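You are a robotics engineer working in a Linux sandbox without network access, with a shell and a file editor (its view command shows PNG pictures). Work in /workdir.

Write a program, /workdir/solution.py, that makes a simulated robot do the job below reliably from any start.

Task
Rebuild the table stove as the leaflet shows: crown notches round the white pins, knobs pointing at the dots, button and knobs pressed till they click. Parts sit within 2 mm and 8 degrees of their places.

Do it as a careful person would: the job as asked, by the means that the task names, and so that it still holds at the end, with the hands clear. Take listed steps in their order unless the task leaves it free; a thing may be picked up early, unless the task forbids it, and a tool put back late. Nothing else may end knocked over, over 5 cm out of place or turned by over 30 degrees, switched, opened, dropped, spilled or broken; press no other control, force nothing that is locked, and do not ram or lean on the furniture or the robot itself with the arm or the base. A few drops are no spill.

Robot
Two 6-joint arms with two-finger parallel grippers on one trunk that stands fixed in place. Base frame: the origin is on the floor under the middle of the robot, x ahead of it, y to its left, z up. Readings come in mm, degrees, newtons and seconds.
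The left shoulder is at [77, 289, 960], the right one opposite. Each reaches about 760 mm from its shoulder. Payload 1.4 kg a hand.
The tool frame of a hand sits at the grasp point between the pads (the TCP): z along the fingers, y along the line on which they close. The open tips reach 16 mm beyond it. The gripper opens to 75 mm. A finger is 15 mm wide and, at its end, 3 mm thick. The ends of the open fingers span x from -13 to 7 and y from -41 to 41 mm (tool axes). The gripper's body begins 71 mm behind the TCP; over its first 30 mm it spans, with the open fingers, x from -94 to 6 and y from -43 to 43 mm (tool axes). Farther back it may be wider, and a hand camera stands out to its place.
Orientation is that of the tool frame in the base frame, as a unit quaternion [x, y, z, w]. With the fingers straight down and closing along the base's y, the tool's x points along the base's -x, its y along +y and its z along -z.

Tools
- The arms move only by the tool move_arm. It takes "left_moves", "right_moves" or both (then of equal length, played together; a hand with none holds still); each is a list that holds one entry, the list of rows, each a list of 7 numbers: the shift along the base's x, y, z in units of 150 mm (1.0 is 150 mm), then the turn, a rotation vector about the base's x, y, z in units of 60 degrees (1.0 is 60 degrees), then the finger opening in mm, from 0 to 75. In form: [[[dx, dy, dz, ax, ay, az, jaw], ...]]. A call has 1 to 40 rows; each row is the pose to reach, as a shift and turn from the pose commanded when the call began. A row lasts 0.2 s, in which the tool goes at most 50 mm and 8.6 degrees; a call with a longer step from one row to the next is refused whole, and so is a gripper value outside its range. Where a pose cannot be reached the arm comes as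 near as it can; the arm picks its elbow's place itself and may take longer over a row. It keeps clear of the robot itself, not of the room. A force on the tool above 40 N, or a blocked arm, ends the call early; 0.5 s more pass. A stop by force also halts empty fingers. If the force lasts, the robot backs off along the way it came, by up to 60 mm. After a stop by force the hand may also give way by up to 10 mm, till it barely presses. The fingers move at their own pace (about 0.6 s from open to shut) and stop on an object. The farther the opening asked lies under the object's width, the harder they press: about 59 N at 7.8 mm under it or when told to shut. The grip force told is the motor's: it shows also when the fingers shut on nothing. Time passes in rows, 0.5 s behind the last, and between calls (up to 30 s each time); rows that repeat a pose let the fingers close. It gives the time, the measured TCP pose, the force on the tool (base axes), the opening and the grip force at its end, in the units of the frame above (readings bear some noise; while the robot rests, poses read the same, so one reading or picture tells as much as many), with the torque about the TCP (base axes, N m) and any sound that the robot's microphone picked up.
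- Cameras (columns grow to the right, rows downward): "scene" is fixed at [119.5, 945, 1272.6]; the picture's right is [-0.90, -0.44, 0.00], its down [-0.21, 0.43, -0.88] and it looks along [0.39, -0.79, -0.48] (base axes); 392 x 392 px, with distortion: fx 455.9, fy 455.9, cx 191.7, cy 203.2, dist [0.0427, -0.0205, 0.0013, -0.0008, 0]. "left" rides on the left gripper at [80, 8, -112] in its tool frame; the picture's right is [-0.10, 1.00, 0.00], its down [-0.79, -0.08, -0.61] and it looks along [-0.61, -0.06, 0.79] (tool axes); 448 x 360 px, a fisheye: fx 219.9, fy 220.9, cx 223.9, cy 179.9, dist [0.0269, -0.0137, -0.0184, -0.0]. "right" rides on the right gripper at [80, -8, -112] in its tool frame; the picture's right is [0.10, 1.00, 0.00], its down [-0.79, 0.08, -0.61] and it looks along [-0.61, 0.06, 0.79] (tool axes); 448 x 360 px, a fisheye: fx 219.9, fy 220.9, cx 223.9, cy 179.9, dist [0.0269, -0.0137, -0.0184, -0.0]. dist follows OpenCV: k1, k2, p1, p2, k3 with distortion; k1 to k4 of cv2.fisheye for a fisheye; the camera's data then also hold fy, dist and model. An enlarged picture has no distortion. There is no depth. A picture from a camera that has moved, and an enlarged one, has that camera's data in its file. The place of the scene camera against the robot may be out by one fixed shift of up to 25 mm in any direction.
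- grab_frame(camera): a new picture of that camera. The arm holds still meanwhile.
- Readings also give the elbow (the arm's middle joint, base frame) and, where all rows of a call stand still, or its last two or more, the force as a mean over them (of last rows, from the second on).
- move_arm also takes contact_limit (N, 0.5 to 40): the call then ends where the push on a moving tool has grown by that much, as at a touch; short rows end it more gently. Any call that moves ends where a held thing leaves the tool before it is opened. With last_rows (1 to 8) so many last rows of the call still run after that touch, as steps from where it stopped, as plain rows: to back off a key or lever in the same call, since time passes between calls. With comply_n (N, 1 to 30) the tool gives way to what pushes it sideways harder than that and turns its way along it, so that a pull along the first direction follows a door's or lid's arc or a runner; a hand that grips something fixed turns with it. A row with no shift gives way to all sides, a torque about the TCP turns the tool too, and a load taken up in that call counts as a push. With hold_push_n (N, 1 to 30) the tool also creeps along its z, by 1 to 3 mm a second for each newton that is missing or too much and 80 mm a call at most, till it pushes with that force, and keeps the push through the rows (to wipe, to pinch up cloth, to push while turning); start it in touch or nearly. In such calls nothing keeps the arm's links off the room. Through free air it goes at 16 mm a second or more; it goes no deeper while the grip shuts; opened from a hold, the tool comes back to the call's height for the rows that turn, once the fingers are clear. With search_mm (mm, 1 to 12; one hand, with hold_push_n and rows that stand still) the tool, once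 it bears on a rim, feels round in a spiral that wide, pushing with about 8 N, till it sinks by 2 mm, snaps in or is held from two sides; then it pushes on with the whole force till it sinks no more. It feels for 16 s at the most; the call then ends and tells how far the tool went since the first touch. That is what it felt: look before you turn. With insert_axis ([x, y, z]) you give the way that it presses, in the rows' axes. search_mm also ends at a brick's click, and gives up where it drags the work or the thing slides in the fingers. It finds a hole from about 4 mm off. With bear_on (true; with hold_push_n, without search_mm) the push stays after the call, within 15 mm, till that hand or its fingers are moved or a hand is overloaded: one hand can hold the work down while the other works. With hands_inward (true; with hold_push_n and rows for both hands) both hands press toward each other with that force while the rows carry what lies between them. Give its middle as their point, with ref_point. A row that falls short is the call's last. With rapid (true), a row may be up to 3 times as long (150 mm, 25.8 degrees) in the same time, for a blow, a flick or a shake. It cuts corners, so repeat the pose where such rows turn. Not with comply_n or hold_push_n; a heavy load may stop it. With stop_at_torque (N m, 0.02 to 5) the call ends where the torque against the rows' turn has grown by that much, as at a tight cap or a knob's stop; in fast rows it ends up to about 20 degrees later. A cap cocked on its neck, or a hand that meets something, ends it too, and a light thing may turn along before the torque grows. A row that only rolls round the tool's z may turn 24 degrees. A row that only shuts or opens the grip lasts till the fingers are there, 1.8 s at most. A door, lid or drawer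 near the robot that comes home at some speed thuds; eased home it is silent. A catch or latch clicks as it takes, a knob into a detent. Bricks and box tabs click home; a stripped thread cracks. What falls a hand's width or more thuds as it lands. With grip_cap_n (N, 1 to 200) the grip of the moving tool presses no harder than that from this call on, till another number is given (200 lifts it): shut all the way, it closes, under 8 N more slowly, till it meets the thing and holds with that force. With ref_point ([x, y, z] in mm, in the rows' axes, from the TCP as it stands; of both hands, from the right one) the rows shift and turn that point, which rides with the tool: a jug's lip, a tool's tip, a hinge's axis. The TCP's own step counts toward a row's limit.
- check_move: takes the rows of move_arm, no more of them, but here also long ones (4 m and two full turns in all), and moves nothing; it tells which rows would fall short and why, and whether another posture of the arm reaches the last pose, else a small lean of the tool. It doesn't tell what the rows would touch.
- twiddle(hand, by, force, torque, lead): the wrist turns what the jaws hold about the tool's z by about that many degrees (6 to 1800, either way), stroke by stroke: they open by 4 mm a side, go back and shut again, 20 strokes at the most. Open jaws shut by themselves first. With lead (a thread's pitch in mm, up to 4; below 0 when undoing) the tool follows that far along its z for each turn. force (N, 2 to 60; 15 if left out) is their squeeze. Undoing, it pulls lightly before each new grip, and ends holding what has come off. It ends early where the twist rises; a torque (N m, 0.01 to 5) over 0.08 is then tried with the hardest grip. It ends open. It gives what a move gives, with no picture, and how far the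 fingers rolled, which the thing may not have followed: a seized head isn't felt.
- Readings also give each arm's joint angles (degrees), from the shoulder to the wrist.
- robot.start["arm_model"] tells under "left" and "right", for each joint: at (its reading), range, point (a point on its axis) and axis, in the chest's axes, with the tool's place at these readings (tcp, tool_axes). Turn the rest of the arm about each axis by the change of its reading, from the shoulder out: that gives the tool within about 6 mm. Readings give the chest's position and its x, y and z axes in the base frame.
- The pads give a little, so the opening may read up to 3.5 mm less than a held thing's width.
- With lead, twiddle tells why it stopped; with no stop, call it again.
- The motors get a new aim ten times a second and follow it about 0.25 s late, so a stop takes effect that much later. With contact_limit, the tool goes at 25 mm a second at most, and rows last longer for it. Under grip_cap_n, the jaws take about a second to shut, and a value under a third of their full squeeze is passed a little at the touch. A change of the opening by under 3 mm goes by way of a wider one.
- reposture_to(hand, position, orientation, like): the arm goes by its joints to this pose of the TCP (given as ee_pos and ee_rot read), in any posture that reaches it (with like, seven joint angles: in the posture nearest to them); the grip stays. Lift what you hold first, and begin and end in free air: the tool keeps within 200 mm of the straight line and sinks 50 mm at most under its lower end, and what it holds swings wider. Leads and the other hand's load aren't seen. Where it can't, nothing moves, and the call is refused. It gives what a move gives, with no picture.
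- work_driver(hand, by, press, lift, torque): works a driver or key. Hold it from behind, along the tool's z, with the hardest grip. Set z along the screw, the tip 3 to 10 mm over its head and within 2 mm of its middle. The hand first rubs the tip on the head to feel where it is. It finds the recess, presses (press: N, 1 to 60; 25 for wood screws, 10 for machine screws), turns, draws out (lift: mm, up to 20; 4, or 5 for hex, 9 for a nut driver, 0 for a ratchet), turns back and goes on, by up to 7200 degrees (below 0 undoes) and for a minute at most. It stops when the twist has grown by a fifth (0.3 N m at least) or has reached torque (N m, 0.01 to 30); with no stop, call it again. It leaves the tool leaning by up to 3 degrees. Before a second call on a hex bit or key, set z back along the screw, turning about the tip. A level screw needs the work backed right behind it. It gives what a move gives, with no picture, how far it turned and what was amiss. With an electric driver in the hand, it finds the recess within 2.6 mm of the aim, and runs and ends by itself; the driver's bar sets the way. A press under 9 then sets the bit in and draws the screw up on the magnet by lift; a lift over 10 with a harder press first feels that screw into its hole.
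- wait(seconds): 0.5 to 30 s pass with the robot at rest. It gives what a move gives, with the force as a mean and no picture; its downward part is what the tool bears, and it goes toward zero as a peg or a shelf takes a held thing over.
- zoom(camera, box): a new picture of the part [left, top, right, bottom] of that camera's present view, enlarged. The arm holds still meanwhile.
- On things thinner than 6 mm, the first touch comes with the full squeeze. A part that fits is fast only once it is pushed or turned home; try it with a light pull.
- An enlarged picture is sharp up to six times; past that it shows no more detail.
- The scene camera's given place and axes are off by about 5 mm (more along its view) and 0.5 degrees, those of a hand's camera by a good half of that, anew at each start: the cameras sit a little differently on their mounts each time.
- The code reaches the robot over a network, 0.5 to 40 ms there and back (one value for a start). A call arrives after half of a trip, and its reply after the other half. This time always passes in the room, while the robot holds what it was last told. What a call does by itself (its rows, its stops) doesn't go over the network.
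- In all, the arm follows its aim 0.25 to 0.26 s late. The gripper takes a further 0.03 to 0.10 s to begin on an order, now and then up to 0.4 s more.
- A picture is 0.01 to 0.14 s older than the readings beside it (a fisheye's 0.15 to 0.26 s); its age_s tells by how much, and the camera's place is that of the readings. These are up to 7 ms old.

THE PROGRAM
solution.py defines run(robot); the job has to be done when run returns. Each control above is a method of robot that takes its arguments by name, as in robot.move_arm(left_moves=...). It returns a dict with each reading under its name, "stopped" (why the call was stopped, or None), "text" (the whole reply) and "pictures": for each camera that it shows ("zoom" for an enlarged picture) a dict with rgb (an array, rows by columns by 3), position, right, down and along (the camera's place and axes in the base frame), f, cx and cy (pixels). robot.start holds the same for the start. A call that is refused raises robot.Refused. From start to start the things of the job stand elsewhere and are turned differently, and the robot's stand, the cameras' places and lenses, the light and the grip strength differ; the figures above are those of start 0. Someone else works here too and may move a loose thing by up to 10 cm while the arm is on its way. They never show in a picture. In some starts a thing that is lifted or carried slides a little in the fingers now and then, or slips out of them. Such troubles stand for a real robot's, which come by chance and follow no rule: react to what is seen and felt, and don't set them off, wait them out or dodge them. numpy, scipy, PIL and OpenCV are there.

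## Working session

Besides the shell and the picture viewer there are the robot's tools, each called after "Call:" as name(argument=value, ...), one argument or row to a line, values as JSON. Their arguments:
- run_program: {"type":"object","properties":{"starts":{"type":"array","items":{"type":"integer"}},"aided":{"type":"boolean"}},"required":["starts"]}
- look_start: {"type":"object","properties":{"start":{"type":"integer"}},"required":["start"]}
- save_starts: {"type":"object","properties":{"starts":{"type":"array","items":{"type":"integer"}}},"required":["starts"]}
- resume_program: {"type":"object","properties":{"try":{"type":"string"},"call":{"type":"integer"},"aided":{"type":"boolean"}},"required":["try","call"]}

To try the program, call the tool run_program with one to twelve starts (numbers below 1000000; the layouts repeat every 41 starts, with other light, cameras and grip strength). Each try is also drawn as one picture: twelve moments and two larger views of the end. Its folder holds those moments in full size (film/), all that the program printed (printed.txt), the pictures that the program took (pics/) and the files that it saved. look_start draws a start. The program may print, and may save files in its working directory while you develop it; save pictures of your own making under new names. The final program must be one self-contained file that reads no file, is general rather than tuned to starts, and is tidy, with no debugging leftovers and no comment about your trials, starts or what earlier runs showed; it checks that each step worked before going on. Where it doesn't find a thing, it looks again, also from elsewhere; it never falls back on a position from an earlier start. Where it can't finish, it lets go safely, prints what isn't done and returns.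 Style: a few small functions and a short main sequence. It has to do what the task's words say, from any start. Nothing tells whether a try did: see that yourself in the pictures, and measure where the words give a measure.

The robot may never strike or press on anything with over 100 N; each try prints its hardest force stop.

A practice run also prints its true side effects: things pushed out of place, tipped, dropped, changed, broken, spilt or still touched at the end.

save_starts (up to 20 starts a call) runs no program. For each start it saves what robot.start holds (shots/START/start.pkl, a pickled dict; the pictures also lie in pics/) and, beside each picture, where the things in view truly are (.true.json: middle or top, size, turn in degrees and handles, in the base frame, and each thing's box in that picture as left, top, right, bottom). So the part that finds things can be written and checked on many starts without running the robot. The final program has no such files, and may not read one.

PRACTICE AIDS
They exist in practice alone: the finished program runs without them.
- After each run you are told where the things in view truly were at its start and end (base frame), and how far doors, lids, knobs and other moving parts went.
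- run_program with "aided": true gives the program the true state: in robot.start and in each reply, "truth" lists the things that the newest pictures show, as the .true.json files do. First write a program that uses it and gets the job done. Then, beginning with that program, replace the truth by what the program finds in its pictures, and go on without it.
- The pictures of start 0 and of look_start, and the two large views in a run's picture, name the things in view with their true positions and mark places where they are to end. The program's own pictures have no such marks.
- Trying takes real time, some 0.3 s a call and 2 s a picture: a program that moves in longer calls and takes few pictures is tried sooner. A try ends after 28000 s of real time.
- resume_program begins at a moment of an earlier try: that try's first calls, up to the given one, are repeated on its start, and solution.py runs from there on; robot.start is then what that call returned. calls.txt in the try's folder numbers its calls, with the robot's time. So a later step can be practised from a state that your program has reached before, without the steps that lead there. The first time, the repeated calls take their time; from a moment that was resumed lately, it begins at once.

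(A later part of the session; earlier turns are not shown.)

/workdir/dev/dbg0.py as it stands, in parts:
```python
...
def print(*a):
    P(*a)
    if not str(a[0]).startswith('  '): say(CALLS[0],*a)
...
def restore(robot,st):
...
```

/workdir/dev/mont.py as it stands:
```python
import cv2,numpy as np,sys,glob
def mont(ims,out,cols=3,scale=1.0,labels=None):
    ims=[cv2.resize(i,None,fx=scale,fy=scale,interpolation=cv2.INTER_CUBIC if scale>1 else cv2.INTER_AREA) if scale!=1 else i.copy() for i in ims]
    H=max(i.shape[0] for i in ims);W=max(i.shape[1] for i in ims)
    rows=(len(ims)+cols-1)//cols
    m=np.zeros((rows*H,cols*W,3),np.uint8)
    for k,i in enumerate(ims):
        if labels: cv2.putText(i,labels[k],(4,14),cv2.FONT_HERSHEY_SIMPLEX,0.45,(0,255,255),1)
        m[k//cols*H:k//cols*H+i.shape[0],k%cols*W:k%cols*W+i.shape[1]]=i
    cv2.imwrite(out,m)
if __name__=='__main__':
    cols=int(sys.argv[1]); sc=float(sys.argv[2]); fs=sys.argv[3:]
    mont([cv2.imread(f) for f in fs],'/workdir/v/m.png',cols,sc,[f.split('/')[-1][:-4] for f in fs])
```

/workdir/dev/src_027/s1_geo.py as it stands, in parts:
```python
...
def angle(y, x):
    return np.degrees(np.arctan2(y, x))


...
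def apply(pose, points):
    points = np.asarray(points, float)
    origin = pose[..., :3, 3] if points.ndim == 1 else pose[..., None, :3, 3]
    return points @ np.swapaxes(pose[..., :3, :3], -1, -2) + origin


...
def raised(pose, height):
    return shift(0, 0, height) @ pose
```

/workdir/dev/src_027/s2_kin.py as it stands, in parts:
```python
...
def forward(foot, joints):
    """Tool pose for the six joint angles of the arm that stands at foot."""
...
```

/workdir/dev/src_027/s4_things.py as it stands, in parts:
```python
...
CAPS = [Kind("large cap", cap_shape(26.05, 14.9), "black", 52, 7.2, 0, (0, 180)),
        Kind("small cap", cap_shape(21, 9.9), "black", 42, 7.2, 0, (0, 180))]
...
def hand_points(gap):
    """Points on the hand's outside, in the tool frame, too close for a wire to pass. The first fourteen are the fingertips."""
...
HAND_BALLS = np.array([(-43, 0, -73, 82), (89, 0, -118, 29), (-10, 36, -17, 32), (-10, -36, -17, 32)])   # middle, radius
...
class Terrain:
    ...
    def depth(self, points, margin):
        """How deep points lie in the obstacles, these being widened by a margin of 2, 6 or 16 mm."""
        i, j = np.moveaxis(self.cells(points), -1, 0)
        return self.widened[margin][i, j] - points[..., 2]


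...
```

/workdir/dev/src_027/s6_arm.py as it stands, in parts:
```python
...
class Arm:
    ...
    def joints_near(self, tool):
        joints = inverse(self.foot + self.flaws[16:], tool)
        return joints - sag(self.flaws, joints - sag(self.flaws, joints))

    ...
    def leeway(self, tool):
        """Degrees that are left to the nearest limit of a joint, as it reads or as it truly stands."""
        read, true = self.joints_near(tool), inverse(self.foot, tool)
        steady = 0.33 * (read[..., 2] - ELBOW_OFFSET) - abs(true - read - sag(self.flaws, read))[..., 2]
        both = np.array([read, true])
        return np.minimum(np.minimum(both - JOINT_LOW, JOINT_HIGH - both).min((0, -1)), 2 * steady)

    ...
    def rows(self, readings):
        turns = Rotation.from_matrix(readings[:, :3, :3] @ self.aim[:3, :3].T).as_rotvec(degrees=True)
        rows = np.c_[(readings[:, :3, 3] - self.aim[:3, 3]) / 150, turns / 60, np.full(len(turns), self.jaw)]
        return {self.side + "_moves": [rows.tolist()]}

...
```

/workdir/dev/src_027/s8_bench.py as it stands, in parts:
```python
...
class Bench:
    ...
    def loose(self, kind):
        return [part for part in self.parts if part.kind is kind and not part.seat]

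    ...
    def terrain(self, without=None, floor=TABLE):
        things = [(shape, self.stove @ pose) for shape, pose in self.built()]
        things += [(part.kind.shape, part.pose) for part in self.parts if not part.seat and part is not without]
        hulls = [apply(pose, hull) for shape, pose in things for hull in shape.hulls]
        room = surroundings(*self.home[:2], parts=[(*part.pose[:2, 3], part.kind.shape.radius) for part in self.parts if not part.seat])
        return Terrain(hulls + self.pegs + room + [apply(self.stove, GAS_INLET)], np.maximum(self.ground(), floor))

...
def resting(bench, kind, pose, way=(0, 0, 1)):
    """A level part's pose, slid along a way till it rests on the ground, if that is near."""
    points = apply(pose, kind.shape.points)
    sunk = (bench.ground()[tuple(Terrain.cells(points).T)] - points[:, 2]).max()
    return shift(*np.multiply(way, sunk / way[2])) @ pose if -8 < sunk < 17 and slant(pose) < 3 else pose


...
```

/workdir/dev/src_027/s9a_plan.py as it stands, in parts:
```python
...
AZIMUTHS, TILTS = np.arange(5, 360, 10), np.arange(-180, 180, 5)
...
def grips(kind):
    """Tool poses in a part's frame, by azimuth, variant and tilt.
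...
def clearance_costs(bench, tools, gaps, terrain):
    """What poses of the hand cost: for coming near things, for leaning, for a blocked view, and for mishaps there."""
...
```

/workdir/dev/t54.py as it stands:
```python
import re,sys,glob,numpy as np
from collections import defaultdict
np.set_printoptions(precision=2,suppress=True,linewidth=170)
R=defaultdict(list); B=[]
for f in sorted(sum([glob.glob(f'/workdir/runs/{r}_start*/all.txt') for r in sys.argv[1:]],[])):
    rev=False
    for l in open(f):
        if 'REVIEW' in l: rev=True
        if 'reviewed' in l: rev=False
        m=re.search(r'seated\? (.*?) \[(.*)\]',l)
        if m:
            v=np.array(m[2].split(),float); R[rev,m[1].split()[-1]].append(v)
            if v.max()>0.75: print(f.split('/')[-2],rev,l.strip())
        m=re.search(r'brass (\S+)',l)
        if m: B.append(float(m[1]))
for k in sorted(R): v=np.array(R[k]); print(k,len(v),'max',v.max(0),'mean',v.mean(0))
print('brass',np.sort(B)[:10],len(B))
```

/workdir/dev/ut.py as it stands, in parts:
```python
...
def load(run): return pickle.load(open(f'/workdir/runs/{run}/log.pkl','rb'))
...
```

View /workdir/runs/027_start46/film.png

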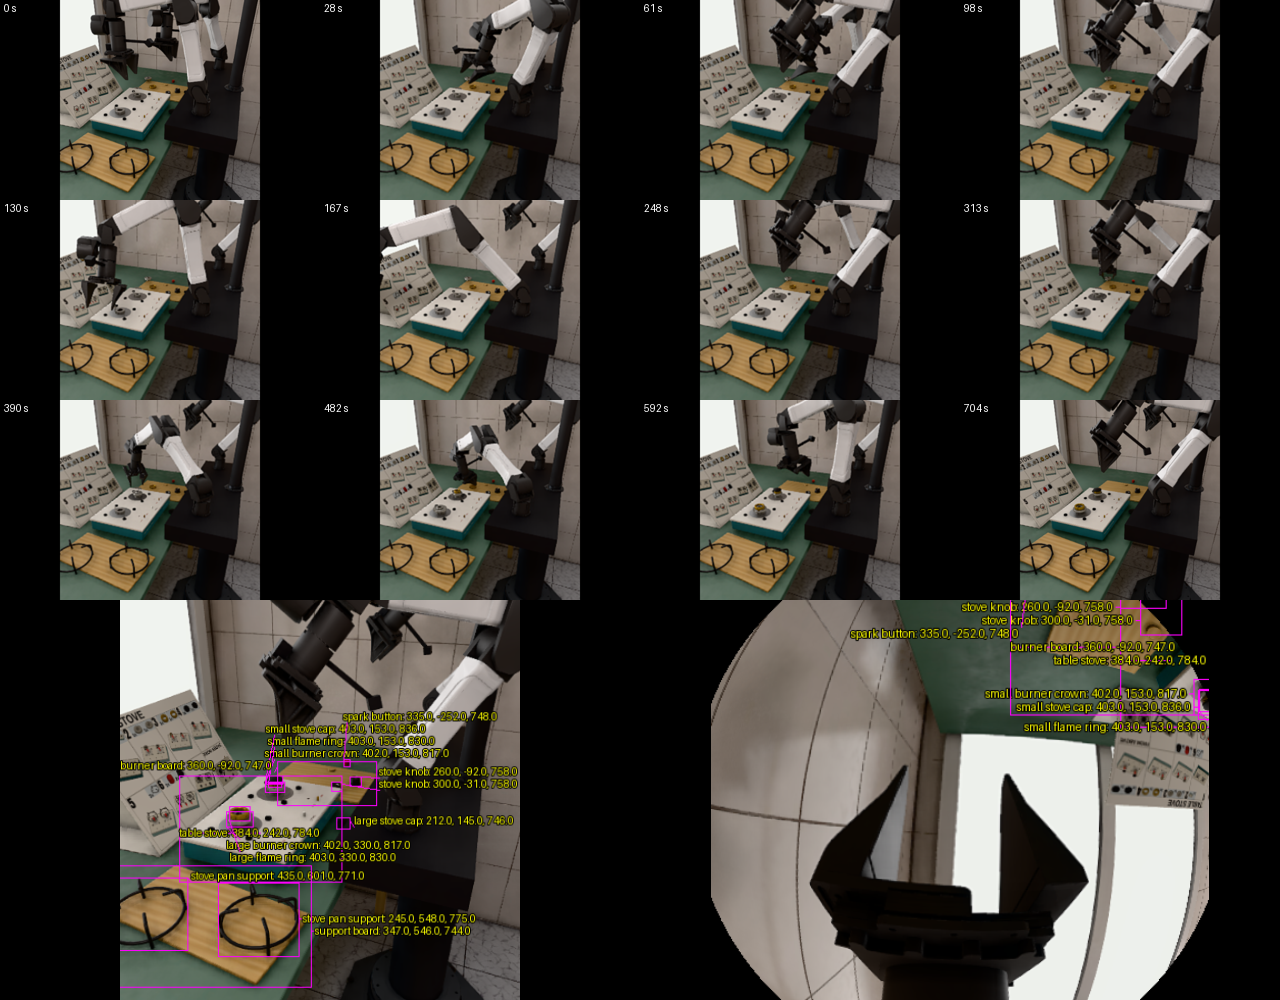

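```bash
cd /workdir/dev && cat > t63.py <<'EOF'
from ut import *
exec(open('dbg0.py').read().split("def restore")[1].split("@wrap")[0].join(["def restore",""]))
L=load('027_start46'); b=restore(None,L[108]); kind=CAPS[0]; part=b.loose(kind)[0]; terrain=b.terrain(without=part); pose=resting(b,kind,part.pose)
if __name__=='__main__':
    print(pose[:3,3],[a.flaws.round(1) for a in b.arms])
    def balls(arm,tool):
        x, y, z = np.moveaxis(apply(forward(arm.foot, arm.joints_near(tool)), HAND_BALLS[:, :3]), -1, 0)
        return (norm(np.maximum([x - 153, abs(y) - 416, z - 842], 0), axis=0) - HAND_BALLS[:, 3])
    T=pose@grips(kind); rows=[]
    for k,arm in enumerate(b.arms):
        for a in range(36):
            for v in range(4):
                for t in range(28,45):
                    tool=T[a,v,t]; lw=min(arm.leeway(tool),arm.leeway(raised(tool,55)))
                    if lw<0: continue
                    r=balls(arm,tool)
                    if r.min()<-12: continue
                    tips=apply(tool,np.vstack([hand_points(g)[:14] for g in (52,62)])); rest=apply(tool,hand_points(62)[14:]); d=terrain.depth(rest,6); d2=terrain.depth(rest,2)
                    rows.append((r.min(),arm.side,angle(tool[1,0],tool[0,0]),v,TILTS[t],lw,r.round(),terrain.depth(tips,2).max(),d.max(),hand_points(62)[14:][d.argmax()].round(),d2.max(),clearance_costs(b,tool[None],(52,62),terrain)[0]))
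    for r in sorted(rows,key=lambda r:-r[0]):
        if r[10]<8: print('room %.1f %s xdir %.0f var %d tilt %d leeway %.0f balls %s tips %.1f rest6 %.1f %s rest2 %.1f cost %.0f'%r)
EOF
python t63.py | head -50
```

```text
[213.65 145.06 740.07] [array([ 0.4, -0.4,  2.5,  0.8,  0.9, -0.3,  0. , -0.2,  0.7, -1.2,  0. , -0. ,  0.1, -1.9,  1. , -3.1, 10.3, -2.7,  1. ]), array([-0. ,  0.7, -1.9, -3.7,  2.2, -2.1,  0. ,  0.3,  0.2,  0.8,  0. ,  0.2,  0. ,  2.1, -0.3, -0.6, -8.4, -4.8,  1.9])]
room 2.4 right xdir -165 var 1 tilt 5 leeway 19 balls [18.  2. 34. 50.] tips -2.8 rest6 17.7 [-36. -42. -22.] rest2 4.8 cost 1000
room 1.1 right xdir -175 var 0 tilt 5 leeway 19 balls [24.  1. 45. 49.] tips -2.8 rest6 17.8 [-36. -42. -22.] rest2 4.9 cost 1000
room 0.9 right xdir -175 var 1 tilt 5 leeway 19 balls [19.  1. 40. 44.] tips -2.8 rest6 4.9 [-48. -46. -34.] rest2 4.9 cost 1000
room 0.6 right xdir -165 var 2 tilt 5 leeway 21 balls [15.  1. 33. 49.] tips -4.6 rest6 14.5 [-36. -42. -22.] rest2 1.2 cost 1000
room -0.5 right xdir 175 var 1 tilt 5 leeway 19 balls [19. -1. 46. 38.] tips -2.8 rest6 4.9 [-48. -46. -34.] rest2 4.4 cost 1000
room -0.8 right xdir -175 var 2 tilt 5 leeway 21 balls [16. -1. 39. 43.] tips -4.6 rest6 1.3 [-48. -46. -34.] rest2 1.3 cost 1000
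room -0.8 left xdir -165 var 1 tilt 5 leeway 23 balls [ 9. -1. 24. 42.] tips -2.8 rest6 17.7 [-36. -42. -22.] rest2 4.8 cost 1000
room -0.8 right xdir -165 var 3 tilt 5 leeway 23 balls [13. -1. 32. 48.] tips -6.1 rest6 12.1 [-36. -42. -22.] rest2 -1.4 cost 1000
room -1.5 left xdir -175 var 1 tilt 5 leeway 23 balls [10. -2. 30. 36.] tips -2.8 rest6 4.9 [-48. -46. -34.] rest2 4.9 cost 1000
room -1.6 left xdir -175 var 0 tilt 5 leeway 24 balls [15. -2. 36. 41.] tips -2.8 rest6 17.8 [-36. -42. -22.] rest2 4.9 cost 1000
room -1.9 left xdir -165 var 2 tilt 5 leeway 22 balls [ 6. -2. 23. 41.] tips -4.6 rest6 14.5 [-36. -42. -22.] rest2 1.2 cost 1000
room -2.1 right xdir 175 var 2 tilt 5 leeway 20 balls [16. -2. 46. 37.] tips -4.7 rest6 0.8 [-48.  46. -34.] rest2 0.8 cost 1000
room -2.1 right xdir -175 var 3 tilt 5 leeway 22 balls [14. -2. 39. 43.] tips -6.1 rest6 -1.4 [-48. -46. -34.] rest2 -1.4 cost 32
room -2.3 left xdir 175 var 1 tilt 5 leeway 24 balls [10. -2. 37. 30.] tips -2.8 rest6 4.9 [-48. -46. -34.] rest2 4.4 cost 1000
room -2.7 left xdir -175 var 2 tilt 5 leeway 22 balls [ 7. -3. 29. 35.] tips -4.6 rest6 1.3 [-48. -46. -34.] rest2 1.3 cost 1000
room -2.9 left xdir -165 var 3 tilt 5 leeway 21 balls [ 3. -3. 22. 40.] tips -6.1 rest6 12.1 [-36. -42. -22.] rest2 -1.4 cost 1000
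room -3.4 right xdir 175 var 3 tilt 5 leeway 21 balls [14. -3. 45. 36.] tips -6.1 rest6 -1.8 [-48.  46. -34.] rest2 -1.8 cost 28
room -3.4 left xdir 175 var 2 tilt 5 leeway 22 balls [ 7. -3. 35. 28.] tips -4.7 rest6 0.8 [-48.  46. -34.] rest2 0.8 cost 1000
room -3.7 left xdir -175 var 3 tilt 5 leeway 21 balls [ 4. -4. 28. 34.] tips -6.1 rest6 -1.4 [-48. -46. -34.] rest2 -1.4 cost 32
room -4.4 left xdir 175 var 3 tilt 5 leeway 21 balls [ 4. -4. 34. 27.] tips -6.1 rest6 -1.8 [-48.  46. -34.] rest2 -1.8 cost 28
room -4.7 right xdir 165 var 3 tilt 5 leeway 19 balls [13. -5. 51. 30.] tips -6.1 rest6 11.7 [-36.  42. -22.] rest2 -1.8 cost 1000
room -5.1 left xdir 165 var 3 tilt 5 leeway 21 balls [ 3. -5. 40. 21.] tips -6.1 rest6 11.7 [-36.  42. -22.] rest2 -1.8 cost 1000
room -7.3 right xdir -165 var 1 tilt 10 leeway 25 balls [11. -7. 31. 48.] tips -2.5 rest6 14.7 [-36. -42. -22.] rest2 3.6 cost 1000
room -8.4 right xdir -175 var 0 tilt 10 leeway 23 balls [17. -8. 43. 47.] tips -2.5 rest6 3.5 [  89.  -20. -104.] rest2 3.5 cost 1000
room -8.6 right xdir -175 var 1 tilt 10 leeway 24 balls [12. -9. 38. 42.] tips -2.5 rest6 3.5 [  89.  -20. -104.] rest2 3.5 cost 1000
room -9.1 left xdir -165 var 1 tilt 10 leeway 20 balls [ 1. -9. 21. 39.] tips -2.5 rest6 14.7 [-36. -42. -22.] rest2 3.6 cost 1000
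room -9.4 right xdir -165 var 2 tilt 10 leeway 27 balls [ 8. -9. 31. 47.] tips -4.4 rest6 5.3 [  89.  -20. -104.] rest2 5.3 cost 1000
room -9.7 right xdir 175 var 0 tilt 10 leeway 22 balls [ 17. -10.  49.  41.] tips -2.5 rest6 14.3 [-36.  42. -22.] rest2 3.4 cost 1000
room -9.8 right xdir 175 var 1 tilt 10 leeway 22 balls [ 12. -10.  44.  36.] tips -2.5 rest6 3.4 [  89.  -20. -104.] rest2 3.4 cost 1000
room -9.8 right xdir -155 var 3 tilt 10 leeway 31 balls [  5. -10.  24.  52.] tips -5.8 rest6 31.9 [  7.  52. -58.] rest2 6.8 cost 1000
room -9.9 left xdir -175 var 1 tilt 10 leeway 20 balls [  2. -10.  27.  33.] tips -2.5 rest6 3.5 [  89.  -20. -104.] rest2 3.5 cost 1000
room -10.0 left xdir -175 var 0 tilt 10 leeway 21 balls [  7. -10.  32.  38.] tips -2.5 rest6 3.5 [  89.  -20. -104.] rest2 3.5 cost 1000
room -10.6 right xdir -175 var 2 tilt 10 leeway 25 balls [  9. -11.  37.  41.] tips -4.4 rest6 5.2 [  89.  -20. -104.] rest2 5.2 cost 1000
room -10.7 left xdir -165 var 2 tilt 10 leeway 19 balls [ -2. -11.  19.  37.] tips -4.4 rest6 5.3 [  89.  -20. -104.] rest2 5.3 cost 1000
room -10.7 left xdir 175 var 1 tilt 10 leeway 20 balls [  2. -11.  33.  27.] tips -2.5 rest6 3.4 [  89.  -20. -104.] rest2 3.4 cost 1000
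room -10.7 left xdir 175 var 0 tilt 10 leeway 21 balls [  7. -11.  39.  32.] tips -2.5 rest6 14.3 [-36.  42. -22.] rest2 3.4 cost 1000
room -11.0 right xdir 165 var 1 tilt 10 leeway 20 balls [ 11. -11.  51.  30.] tips -2.5 rest6 14.4 [-36.  42. -22.] rest2 3.3 cost 1000
room -11.0 right xdir -165 var 3 tilt 10 leeway 29 balls [  6. -11.  30.  46.] tips -5.8 rest6 6.7 [  89.  -20. -104.] rest2 6.7 cost 1000
room -11.1 left xdir -155 var 3 tilt 10 leeway 19 balls [ -6. -11.  12.  42.] tips -5.8 rest6 31.9 [  7.  52. -58.] rest2 6.8 cost 1000
room -11.3 left xdir 165 var 1 tilt 10 leeway 20 balls [  1. -11.  40.  20.] tips -2.5 rest6 14.4 [-36.  42. -22.] rest2 3.3 cost 1000
room -11.4 left xdir -175 var 2 tilt 10 leeway 19 balls [ -2. -11.  26.  31.] tips -4.4 rest6 5.2 [  89.  -20. -104.] rest2 5.2 cost 1000
room -11.8 right xdir 175 var 2 tilt 10 leeway 23 balls [  9. -12.  43.  35.] tips -4.4 rest6 5.1 [  89.  -20. -104.] rest2 5.1 cost 1000
room -11.8 right xdir -5 var 2 tilt 25 leeway 2 balls [-12. 178.  38.  46.] tips -3.7 rest6 2.8 [  7. -49. -46.] rest2 -7.9 cost 1000
room -11.9 left xdir -165 var 3 tilt 10 leeway 19 balls [ -5. -12.  18.  36.] tips -5.8 rest6 6.7 [  89.  -20. -104.] rest2 6.7 cost 1000
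```

```bash
cd /workdir/dev && cat > t64.py <<'EOF'
from t63 import *
def balls(arm,tool):
    x, y, z = np.moveaxis(apply(forward(arm.foot, arm.joints_near(tool)), HAND_BALLS[:, :3]), -1, 0)
    return (norm(np.maximum([x - 153, abs(y) - 416, z - 842], 0), axis=0) - HAND_BALLS[:, 3])
T=pose@grips(kind); rows=[]
for k,arm in enumerate(b.arms):
    for a in range(36):
        for v in (0,1,3):
            for t in range(26,47):
                tool=T[a,v,t]; xd=angle(tool[1,0],tool[0,0])
                if abs(xd)>60: continue
                lw=arm.leeway(tool),arm.leeway(raised(tool,55)); r=balls(arm,tool)
                if r.min()<-5 or lw[0]<-8: continue
                tips=apply(tool,np.vstack([hand_points(g)[:14] for g in (52,62)])); rest=apply(tool,hand_points(62)[14:]); d=terrain.depth(rest,6); d2=terrain.depth(rest,2)
                rows.append((r.min(),arm.side,xd,v,TILTS[t],np.round(lw),arm.joints_near(tool).round(),terrain.depth(tips,2).max(),d.max(),hand_points(62)[14:][d.argmax()].round(),d2.max()))
for r in sorted(rows,key=lambda r:-r[0]):
    if r[10]<12: print('room %.1f %s xdir %.0f var %d tilt %d leeway %s j %s tips %.1f rest6 %.1f %s rest2 %.1f'%r)
EOF
python t64.py | head -30
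```

```text
room -4.0 right xdir -4 var 0 tilt 35 leeway [-1. -7.] j [  63.   70.   45.   82.   30. -115.] tips -1.5 rest6 24.3 [ 104.  -20. -124.] rest2 9.4
```

```bash
cd /workdir/dev && python t57.py 027; python t54.py 027; grep -c REVIEW ../runs/027_*/all.txt | tr '\n' ' '; echo; awk '$1>=525 && $1<=610' ../runs/027_start67/all.txt | cut -c1-150 | head -50
```

```text
crown 24 first try 1.00 last corr mean 0.6 final off mean 0.9 left 0.88
   corr 0 1 19 first try 1.00 calls [] off 1.0
   corr 1 2 5 first try 1.00 calls [] off 0.6
ring 24 first try 0.96 last corr mean 0.7 final off mean 1.1 left 0.79
   corr 0 1 18 first try 1.00 calls [] off 1.0
   corr 1 2 6 first try 0.83 calls [6] off 1.2
cap 23 first try 1.00 last corr mean 0.7 final off mean 1.1 left 0.83
   corr 0 1 15 first try 1.00 calls [] off 1.4
   corr 1 2 7 first try 1.00 calls [] off 0.8
   corr 2 9 1 first try 1.00 calls [] off 0.3
support 22 first try 1.00 last corr mean 0.7 final off mean 0.7 left 1.00
   corr 0 1 21 first try 1.00 calls [] off 0.7
   corr 1 2 1 first try 1.00 calls [] off 1.2
knob 22 first try 0.95 last corr mean 0.6 final off mean 1.4 left 0.64
   corr 0 1 19 first try 1.00 calls [] off 1.4
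   corr 1 2 3 first try 0.67 calls [25] off 0.9
button 11 first try 1.00 last corr mean 0.7 final off mean 1.4 left 0.45
   corr 0 1 9 first try 1.00 calls [] off 1.4
   corr 1 2 1 first try 1.00 calls [] off 0.3
   corr 2 9 1 first try 1.00 calls [] off 2.7
027_start50 True 718 1172   seated? button [0.17 0.   0.21 1.31 0.65]
027_start50 True 724 1184   seated? button [0.21 0.   0.16 0.8  0.67]
027_start53 True 648 1074   seated? pan support [0.02 0.03 0.8  0.16 0.53]
027_start59 True 683 1167   seated? button [0.11 0.   0.39 1.64 0.66]
027_start59 True 686 1172   seated? button [0.12 0.   0.07 0.91 0.67]
(False, 'button') 11 max [0.33 0.   0.23 0.44 0.66] mean [0.14 0.   0.13 0.24 0.51]
(False, 'cap') 23 max [0.1  0.   0.69 0.33 0.34] mean [0.03 0.   0.47 0.19 0.17]
(False, 'crown') 24 max [0.06 0.39 0.32 0.13 0.43] mean [0.03 0.07 0.19 0.05 0.26]
(False, 'knob') 22 max [0.15 0.22 0.74 0.39 0.52] mean [0.07 0.05 0.13 0.14 0.34]
(False, 'ring') 24 max [0.12 0.   0.45 0.22 0.57] mean [0.04 0.   0.3  0.08 0.4 ]
(False, 'support') 22 max [0.1  0.05 0.37 0.24 0.69] mean [0.03 0.01 0.15 0.1  0.58]
(True, 'button') 15 max [0.21 0.   0.39 1.64 0.67] mean [0.12 0.   0.11 0.55 0.57]
(True, 'cap') 24 max [0.09 0.   0.62 0.48 0.44] mean [0.05 0.   0.41 0.24 0.24]
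(True, 'crown') 1 max [0.03 0.02 0.25 0.05 0.24] mean [0.03 0.02 0.25 0.05 0.24]
(True, 'knob') 23 max [0.07 0.33 0.4  0.61 0.46] mean [0.04 0.06 0.17 0.18 0.3 ]
(True, 'ring') 1 max [0.02 0.   0.43 0.11 0.4 ] mean [0.02 0.   0.43 0.11 0.4 ]
(True, 'support') 24 max [0.1  0.05 0.8  0.3  0.75] mean [0.04 0.02 0.21 0.12 0.58]
brass [0.61 0.61 0.64 0.72 0.73 0.76 0.76 0.82 0.83 0.84] 24
../runs/027_start42/all.txt:1 ../runs/027_start43/all.txt:1 ../runs/027_start44/all.txt:1 ../runs/027_start46/all.txt:0 ../runs/027_start47/all.txt:1 ../runs/027_start50/all.txt:1 ../runs/027_start51/all.txt:1 ../runs/027_start53/all.txt:2 ../runs/027_start57/all.txt:1 ../runs/027_start59/all.txt:1 ../runs/027_start67/all.txt:2 ../runs/027_start68/all.txt:1 
 528  903   v175 measure_loose 0.60 [ 0.1  0.2 -0.  -0.4  2.3 -0.4]
 534  912   gap 16.7 off [-0.1  0.   0.2 -0.7 -0.  -0.5]
 537  922   v176 measure_held 0.64 [-0.3 -0.2  0.   1.  -2.8 -0.5]
 538  922   v177 stove 0.62 [-0.1  0.7  0.1  0.2 -0.4  0.5]
 542  927   v178 measure_held 0.74 [-9.   6.6 -0.  -1.9 -2.7 -2.7]
 543  927   v179 stove 0.58 [-0.1  0.7  0.   0.7 -0.5  1. ]
 547  933   v180 measure_held 0.36 [ 0.3 -0.6 -0.  -0.1 -0.1  3. ]
 547  933   v180 measure_held 0.42 [ 0.3 -0.2 -0.   0.  -0.1  1.9]
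 548  933   v181 stove 0.59 [-0.1  0.5  0.1 -1.1  0.7  0.7]
 552  940   v182 measure_held 0.61 [ 8.4 -6.2  0.   1.5  2.3  1.4]
 553  940   v183 stove 0.56 [-0.1  0.5  0.1 -1.   0.6  0.6]
 557  945   v184 measure_held 0.48 [ 0.2  0.9 -0.  -0.4 -0.2 -1.4]
 557  945   v184 measure_held 0.62 [ 0. -0. -0. -0.  0. -0.]
 558  945   v185 stove 0.62 [-0.1  0.7  0.   0.5 -1.   0.4]
 562  951   v186 measure_held 0.75 [-9.2  6.4  0.  -1.8 -2.8 -2.6]
 563  951   v187 stove 0.59 [ 0.   0.6  0.   1.  -0.2  1.4]
 567  956   v188 measure_held 0.61 [-0.1 -0.   0.   0.  -0.   0.2]
 572  970   v189 measure_held 0.69 [ 9.5 -6.3  0.   1.5  2.4  2.8]
 577  978 Trying again: the button keeps turning in the fingers
 577  978 REVIEW
 582  992 v191 [ 315. -408.  740.] button 0.70 [ 317. -407.  740.] tilt 2; button 0.57 [ 316. -407.  757.] tilt 180;
 584  999   v192 misplacement 0.81 [ 0.6  0.4  0.2 -0.8  0.6  0.6]
 585  999   v193 stove 0.53 [ 0.5  0.7  0.1 -0.7  0.8  0.8]
 585  999   seated? knob [0.06 0.01 0.14 0.   0.27]
 587 1002   v194 misplacement 0.63 [ 0.1  0.2  0.4  0.2 -0.7 -1.6]
 588 1002   v195 stove 0.60 [-0.1  0.4  0.1 -0.1 -0.6 -0.6]
 588 1002   seated? pan support [0.05 0.05 0.3  0.16 0.53]
 590 1007   v196 misplacement 0.62 [ 0.3  0.2  0.   0.6 -1.2 -0.3]
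 591 1007   v197 stove 0.56 [ 0.2  0.1 -0.   0.7 -0.7  0. ]
 591 1007   seated? pan support [0.02 0.01 0.26 0.03 0.54]
 593 1011   v198 misplacement 0.89 [ 0.2  0.2 -0.  -0.1  1.4 -1.6]
 594 1011   v199 stove 0.59 [ 0.   0.5  0.2 -0.6  0.1 -1. ]
 594 1011   seated? small cap [0.05 0.   0.27 0.29 0.15]
 596 1015   v200 misplacement 0.81 [ 0.1  0.1 -0.  -0.1  0.2 -1.3]
 597 1015   v201 stove 0.54 [ 0.2  0.2  0.   0.4 -0.5 -0.8]
 597 1015   seated? large cap [0.02 0.   0.33 0.15 0.27]
 599 1018   v202 shows_under 0.88 [ 0.2  0.2 -0.  -0.1  1.1 -2.2]
 599 1018   brass 0.89 px 1671 facing 0.75
 601 1021   v203 shows_under 0.82 [ 0.1  0.2 -0.  -0.9  0.2 -0.9]
 601 1021   brass 0.93 px 2724 facing 0.65
 601 1021   reviewed [0. 0. 0. 0. 0. 0.]
 601 1021 LEG seat button right cost 3.8 tilt 25 off 0 [ 317. -407.  740.] -> [385. 133. 803.]
 603 1027   v205 measure_loose 0.64 [-0.4 -1.5  0.  -0.  -0.1 -2.3]
 606 1031   v206 measure_loose 0.71 [-0.5  0.4 -0.  -0.1  1.  -0.9]
```

```bash
cd /workdir && ls src dev runs | head -150 && wc -l src/* && cat dev/build.sh
```

```text
dev:
build.sh
cal1.py
cal2.py
cal3.py
caps.pkl
dbg0.py
dbg1.py
dbg2.py
dim1.py
dim2.py
dimfit.py
e1.py
e2.py
e3.py
e4.py
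e5.py
e6.py
e7.py
e8.py
e9.py
ed.py
explib.py
explib2.py
fit.py
fr1.py
geo.py
joint.pkl
joint.py
joint2.pkl
kin.py
lay.py
lint.py
mont.py
o1.txt
o2.txt
obs1.pkl
old_views.py
oldv.pkl
parts.py
parts2.py
parts3.py
parts4.py
parts5.py
poses.pkl
res.py
resume.py
sol.py
src_017
src_018
src_024
src_026
src_027
st.py
t1.py
t10.py
t11.py
t12.py
t13.py
t14.py
t15.py
t16.py
t17.py
t18.py
t19.py
t2.py
t20.py
t21.py
t22.py
t23.py
t24.py
t25.py
t26.py
t27.py
t28.py
t3.py
t30.py
t31.py
t32.py
t33.py
t34.py
t35.py
t36.py
t37.py
t38.py
t39.py
t4.py
t40.py
t41.py
t42.py
t43.py
t44.py
t45.py
t46.py
t47.py
t48.py
t49.py
t5.py
t50.py
t51.py
t52.py
t53.py
t54.py
t55.py
t56.py
t57.py
t58.py
t59.py
t6.py
t60.py
t61.py
t62.py
t63.py
t64.py
t7.py
t8.py
t9.py
truths.pkl
ut.py

runs:
002_start1
003_start11
004_start8
006_start26
007_start26
008_start1
008_start27
009_start26
009_start8
010_start8
011_start19
011_start26
012_start1
012_start14
012_start26
012_start27
013_start26
014_start26
015_start4
015_start9
016_start4
017_start0
017_start1
017_start18
017_start19
017_start26
017_start27
017_start4
017_start9
   96 src/s1_geo.py
   49 src/s2_kin.py
  105 src/s3_shape.py
  166 src/s4_things.py
  177 src/s5_view.py
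  167 src/s6_arm.py
  148 src/s7_cal.py
  375 src/s8_bench.py
  158 src/s9a_plan.py
  386 src/s9b_act.py
 1827 total
#!/bin/bash
# usage: build.sh [extra files appended]; makes dev/sol.py (library) and solution.py
cd /workdir; cat src/s*.py > dev/sol.py; cat src/s*.py "$@" > solution.py
```

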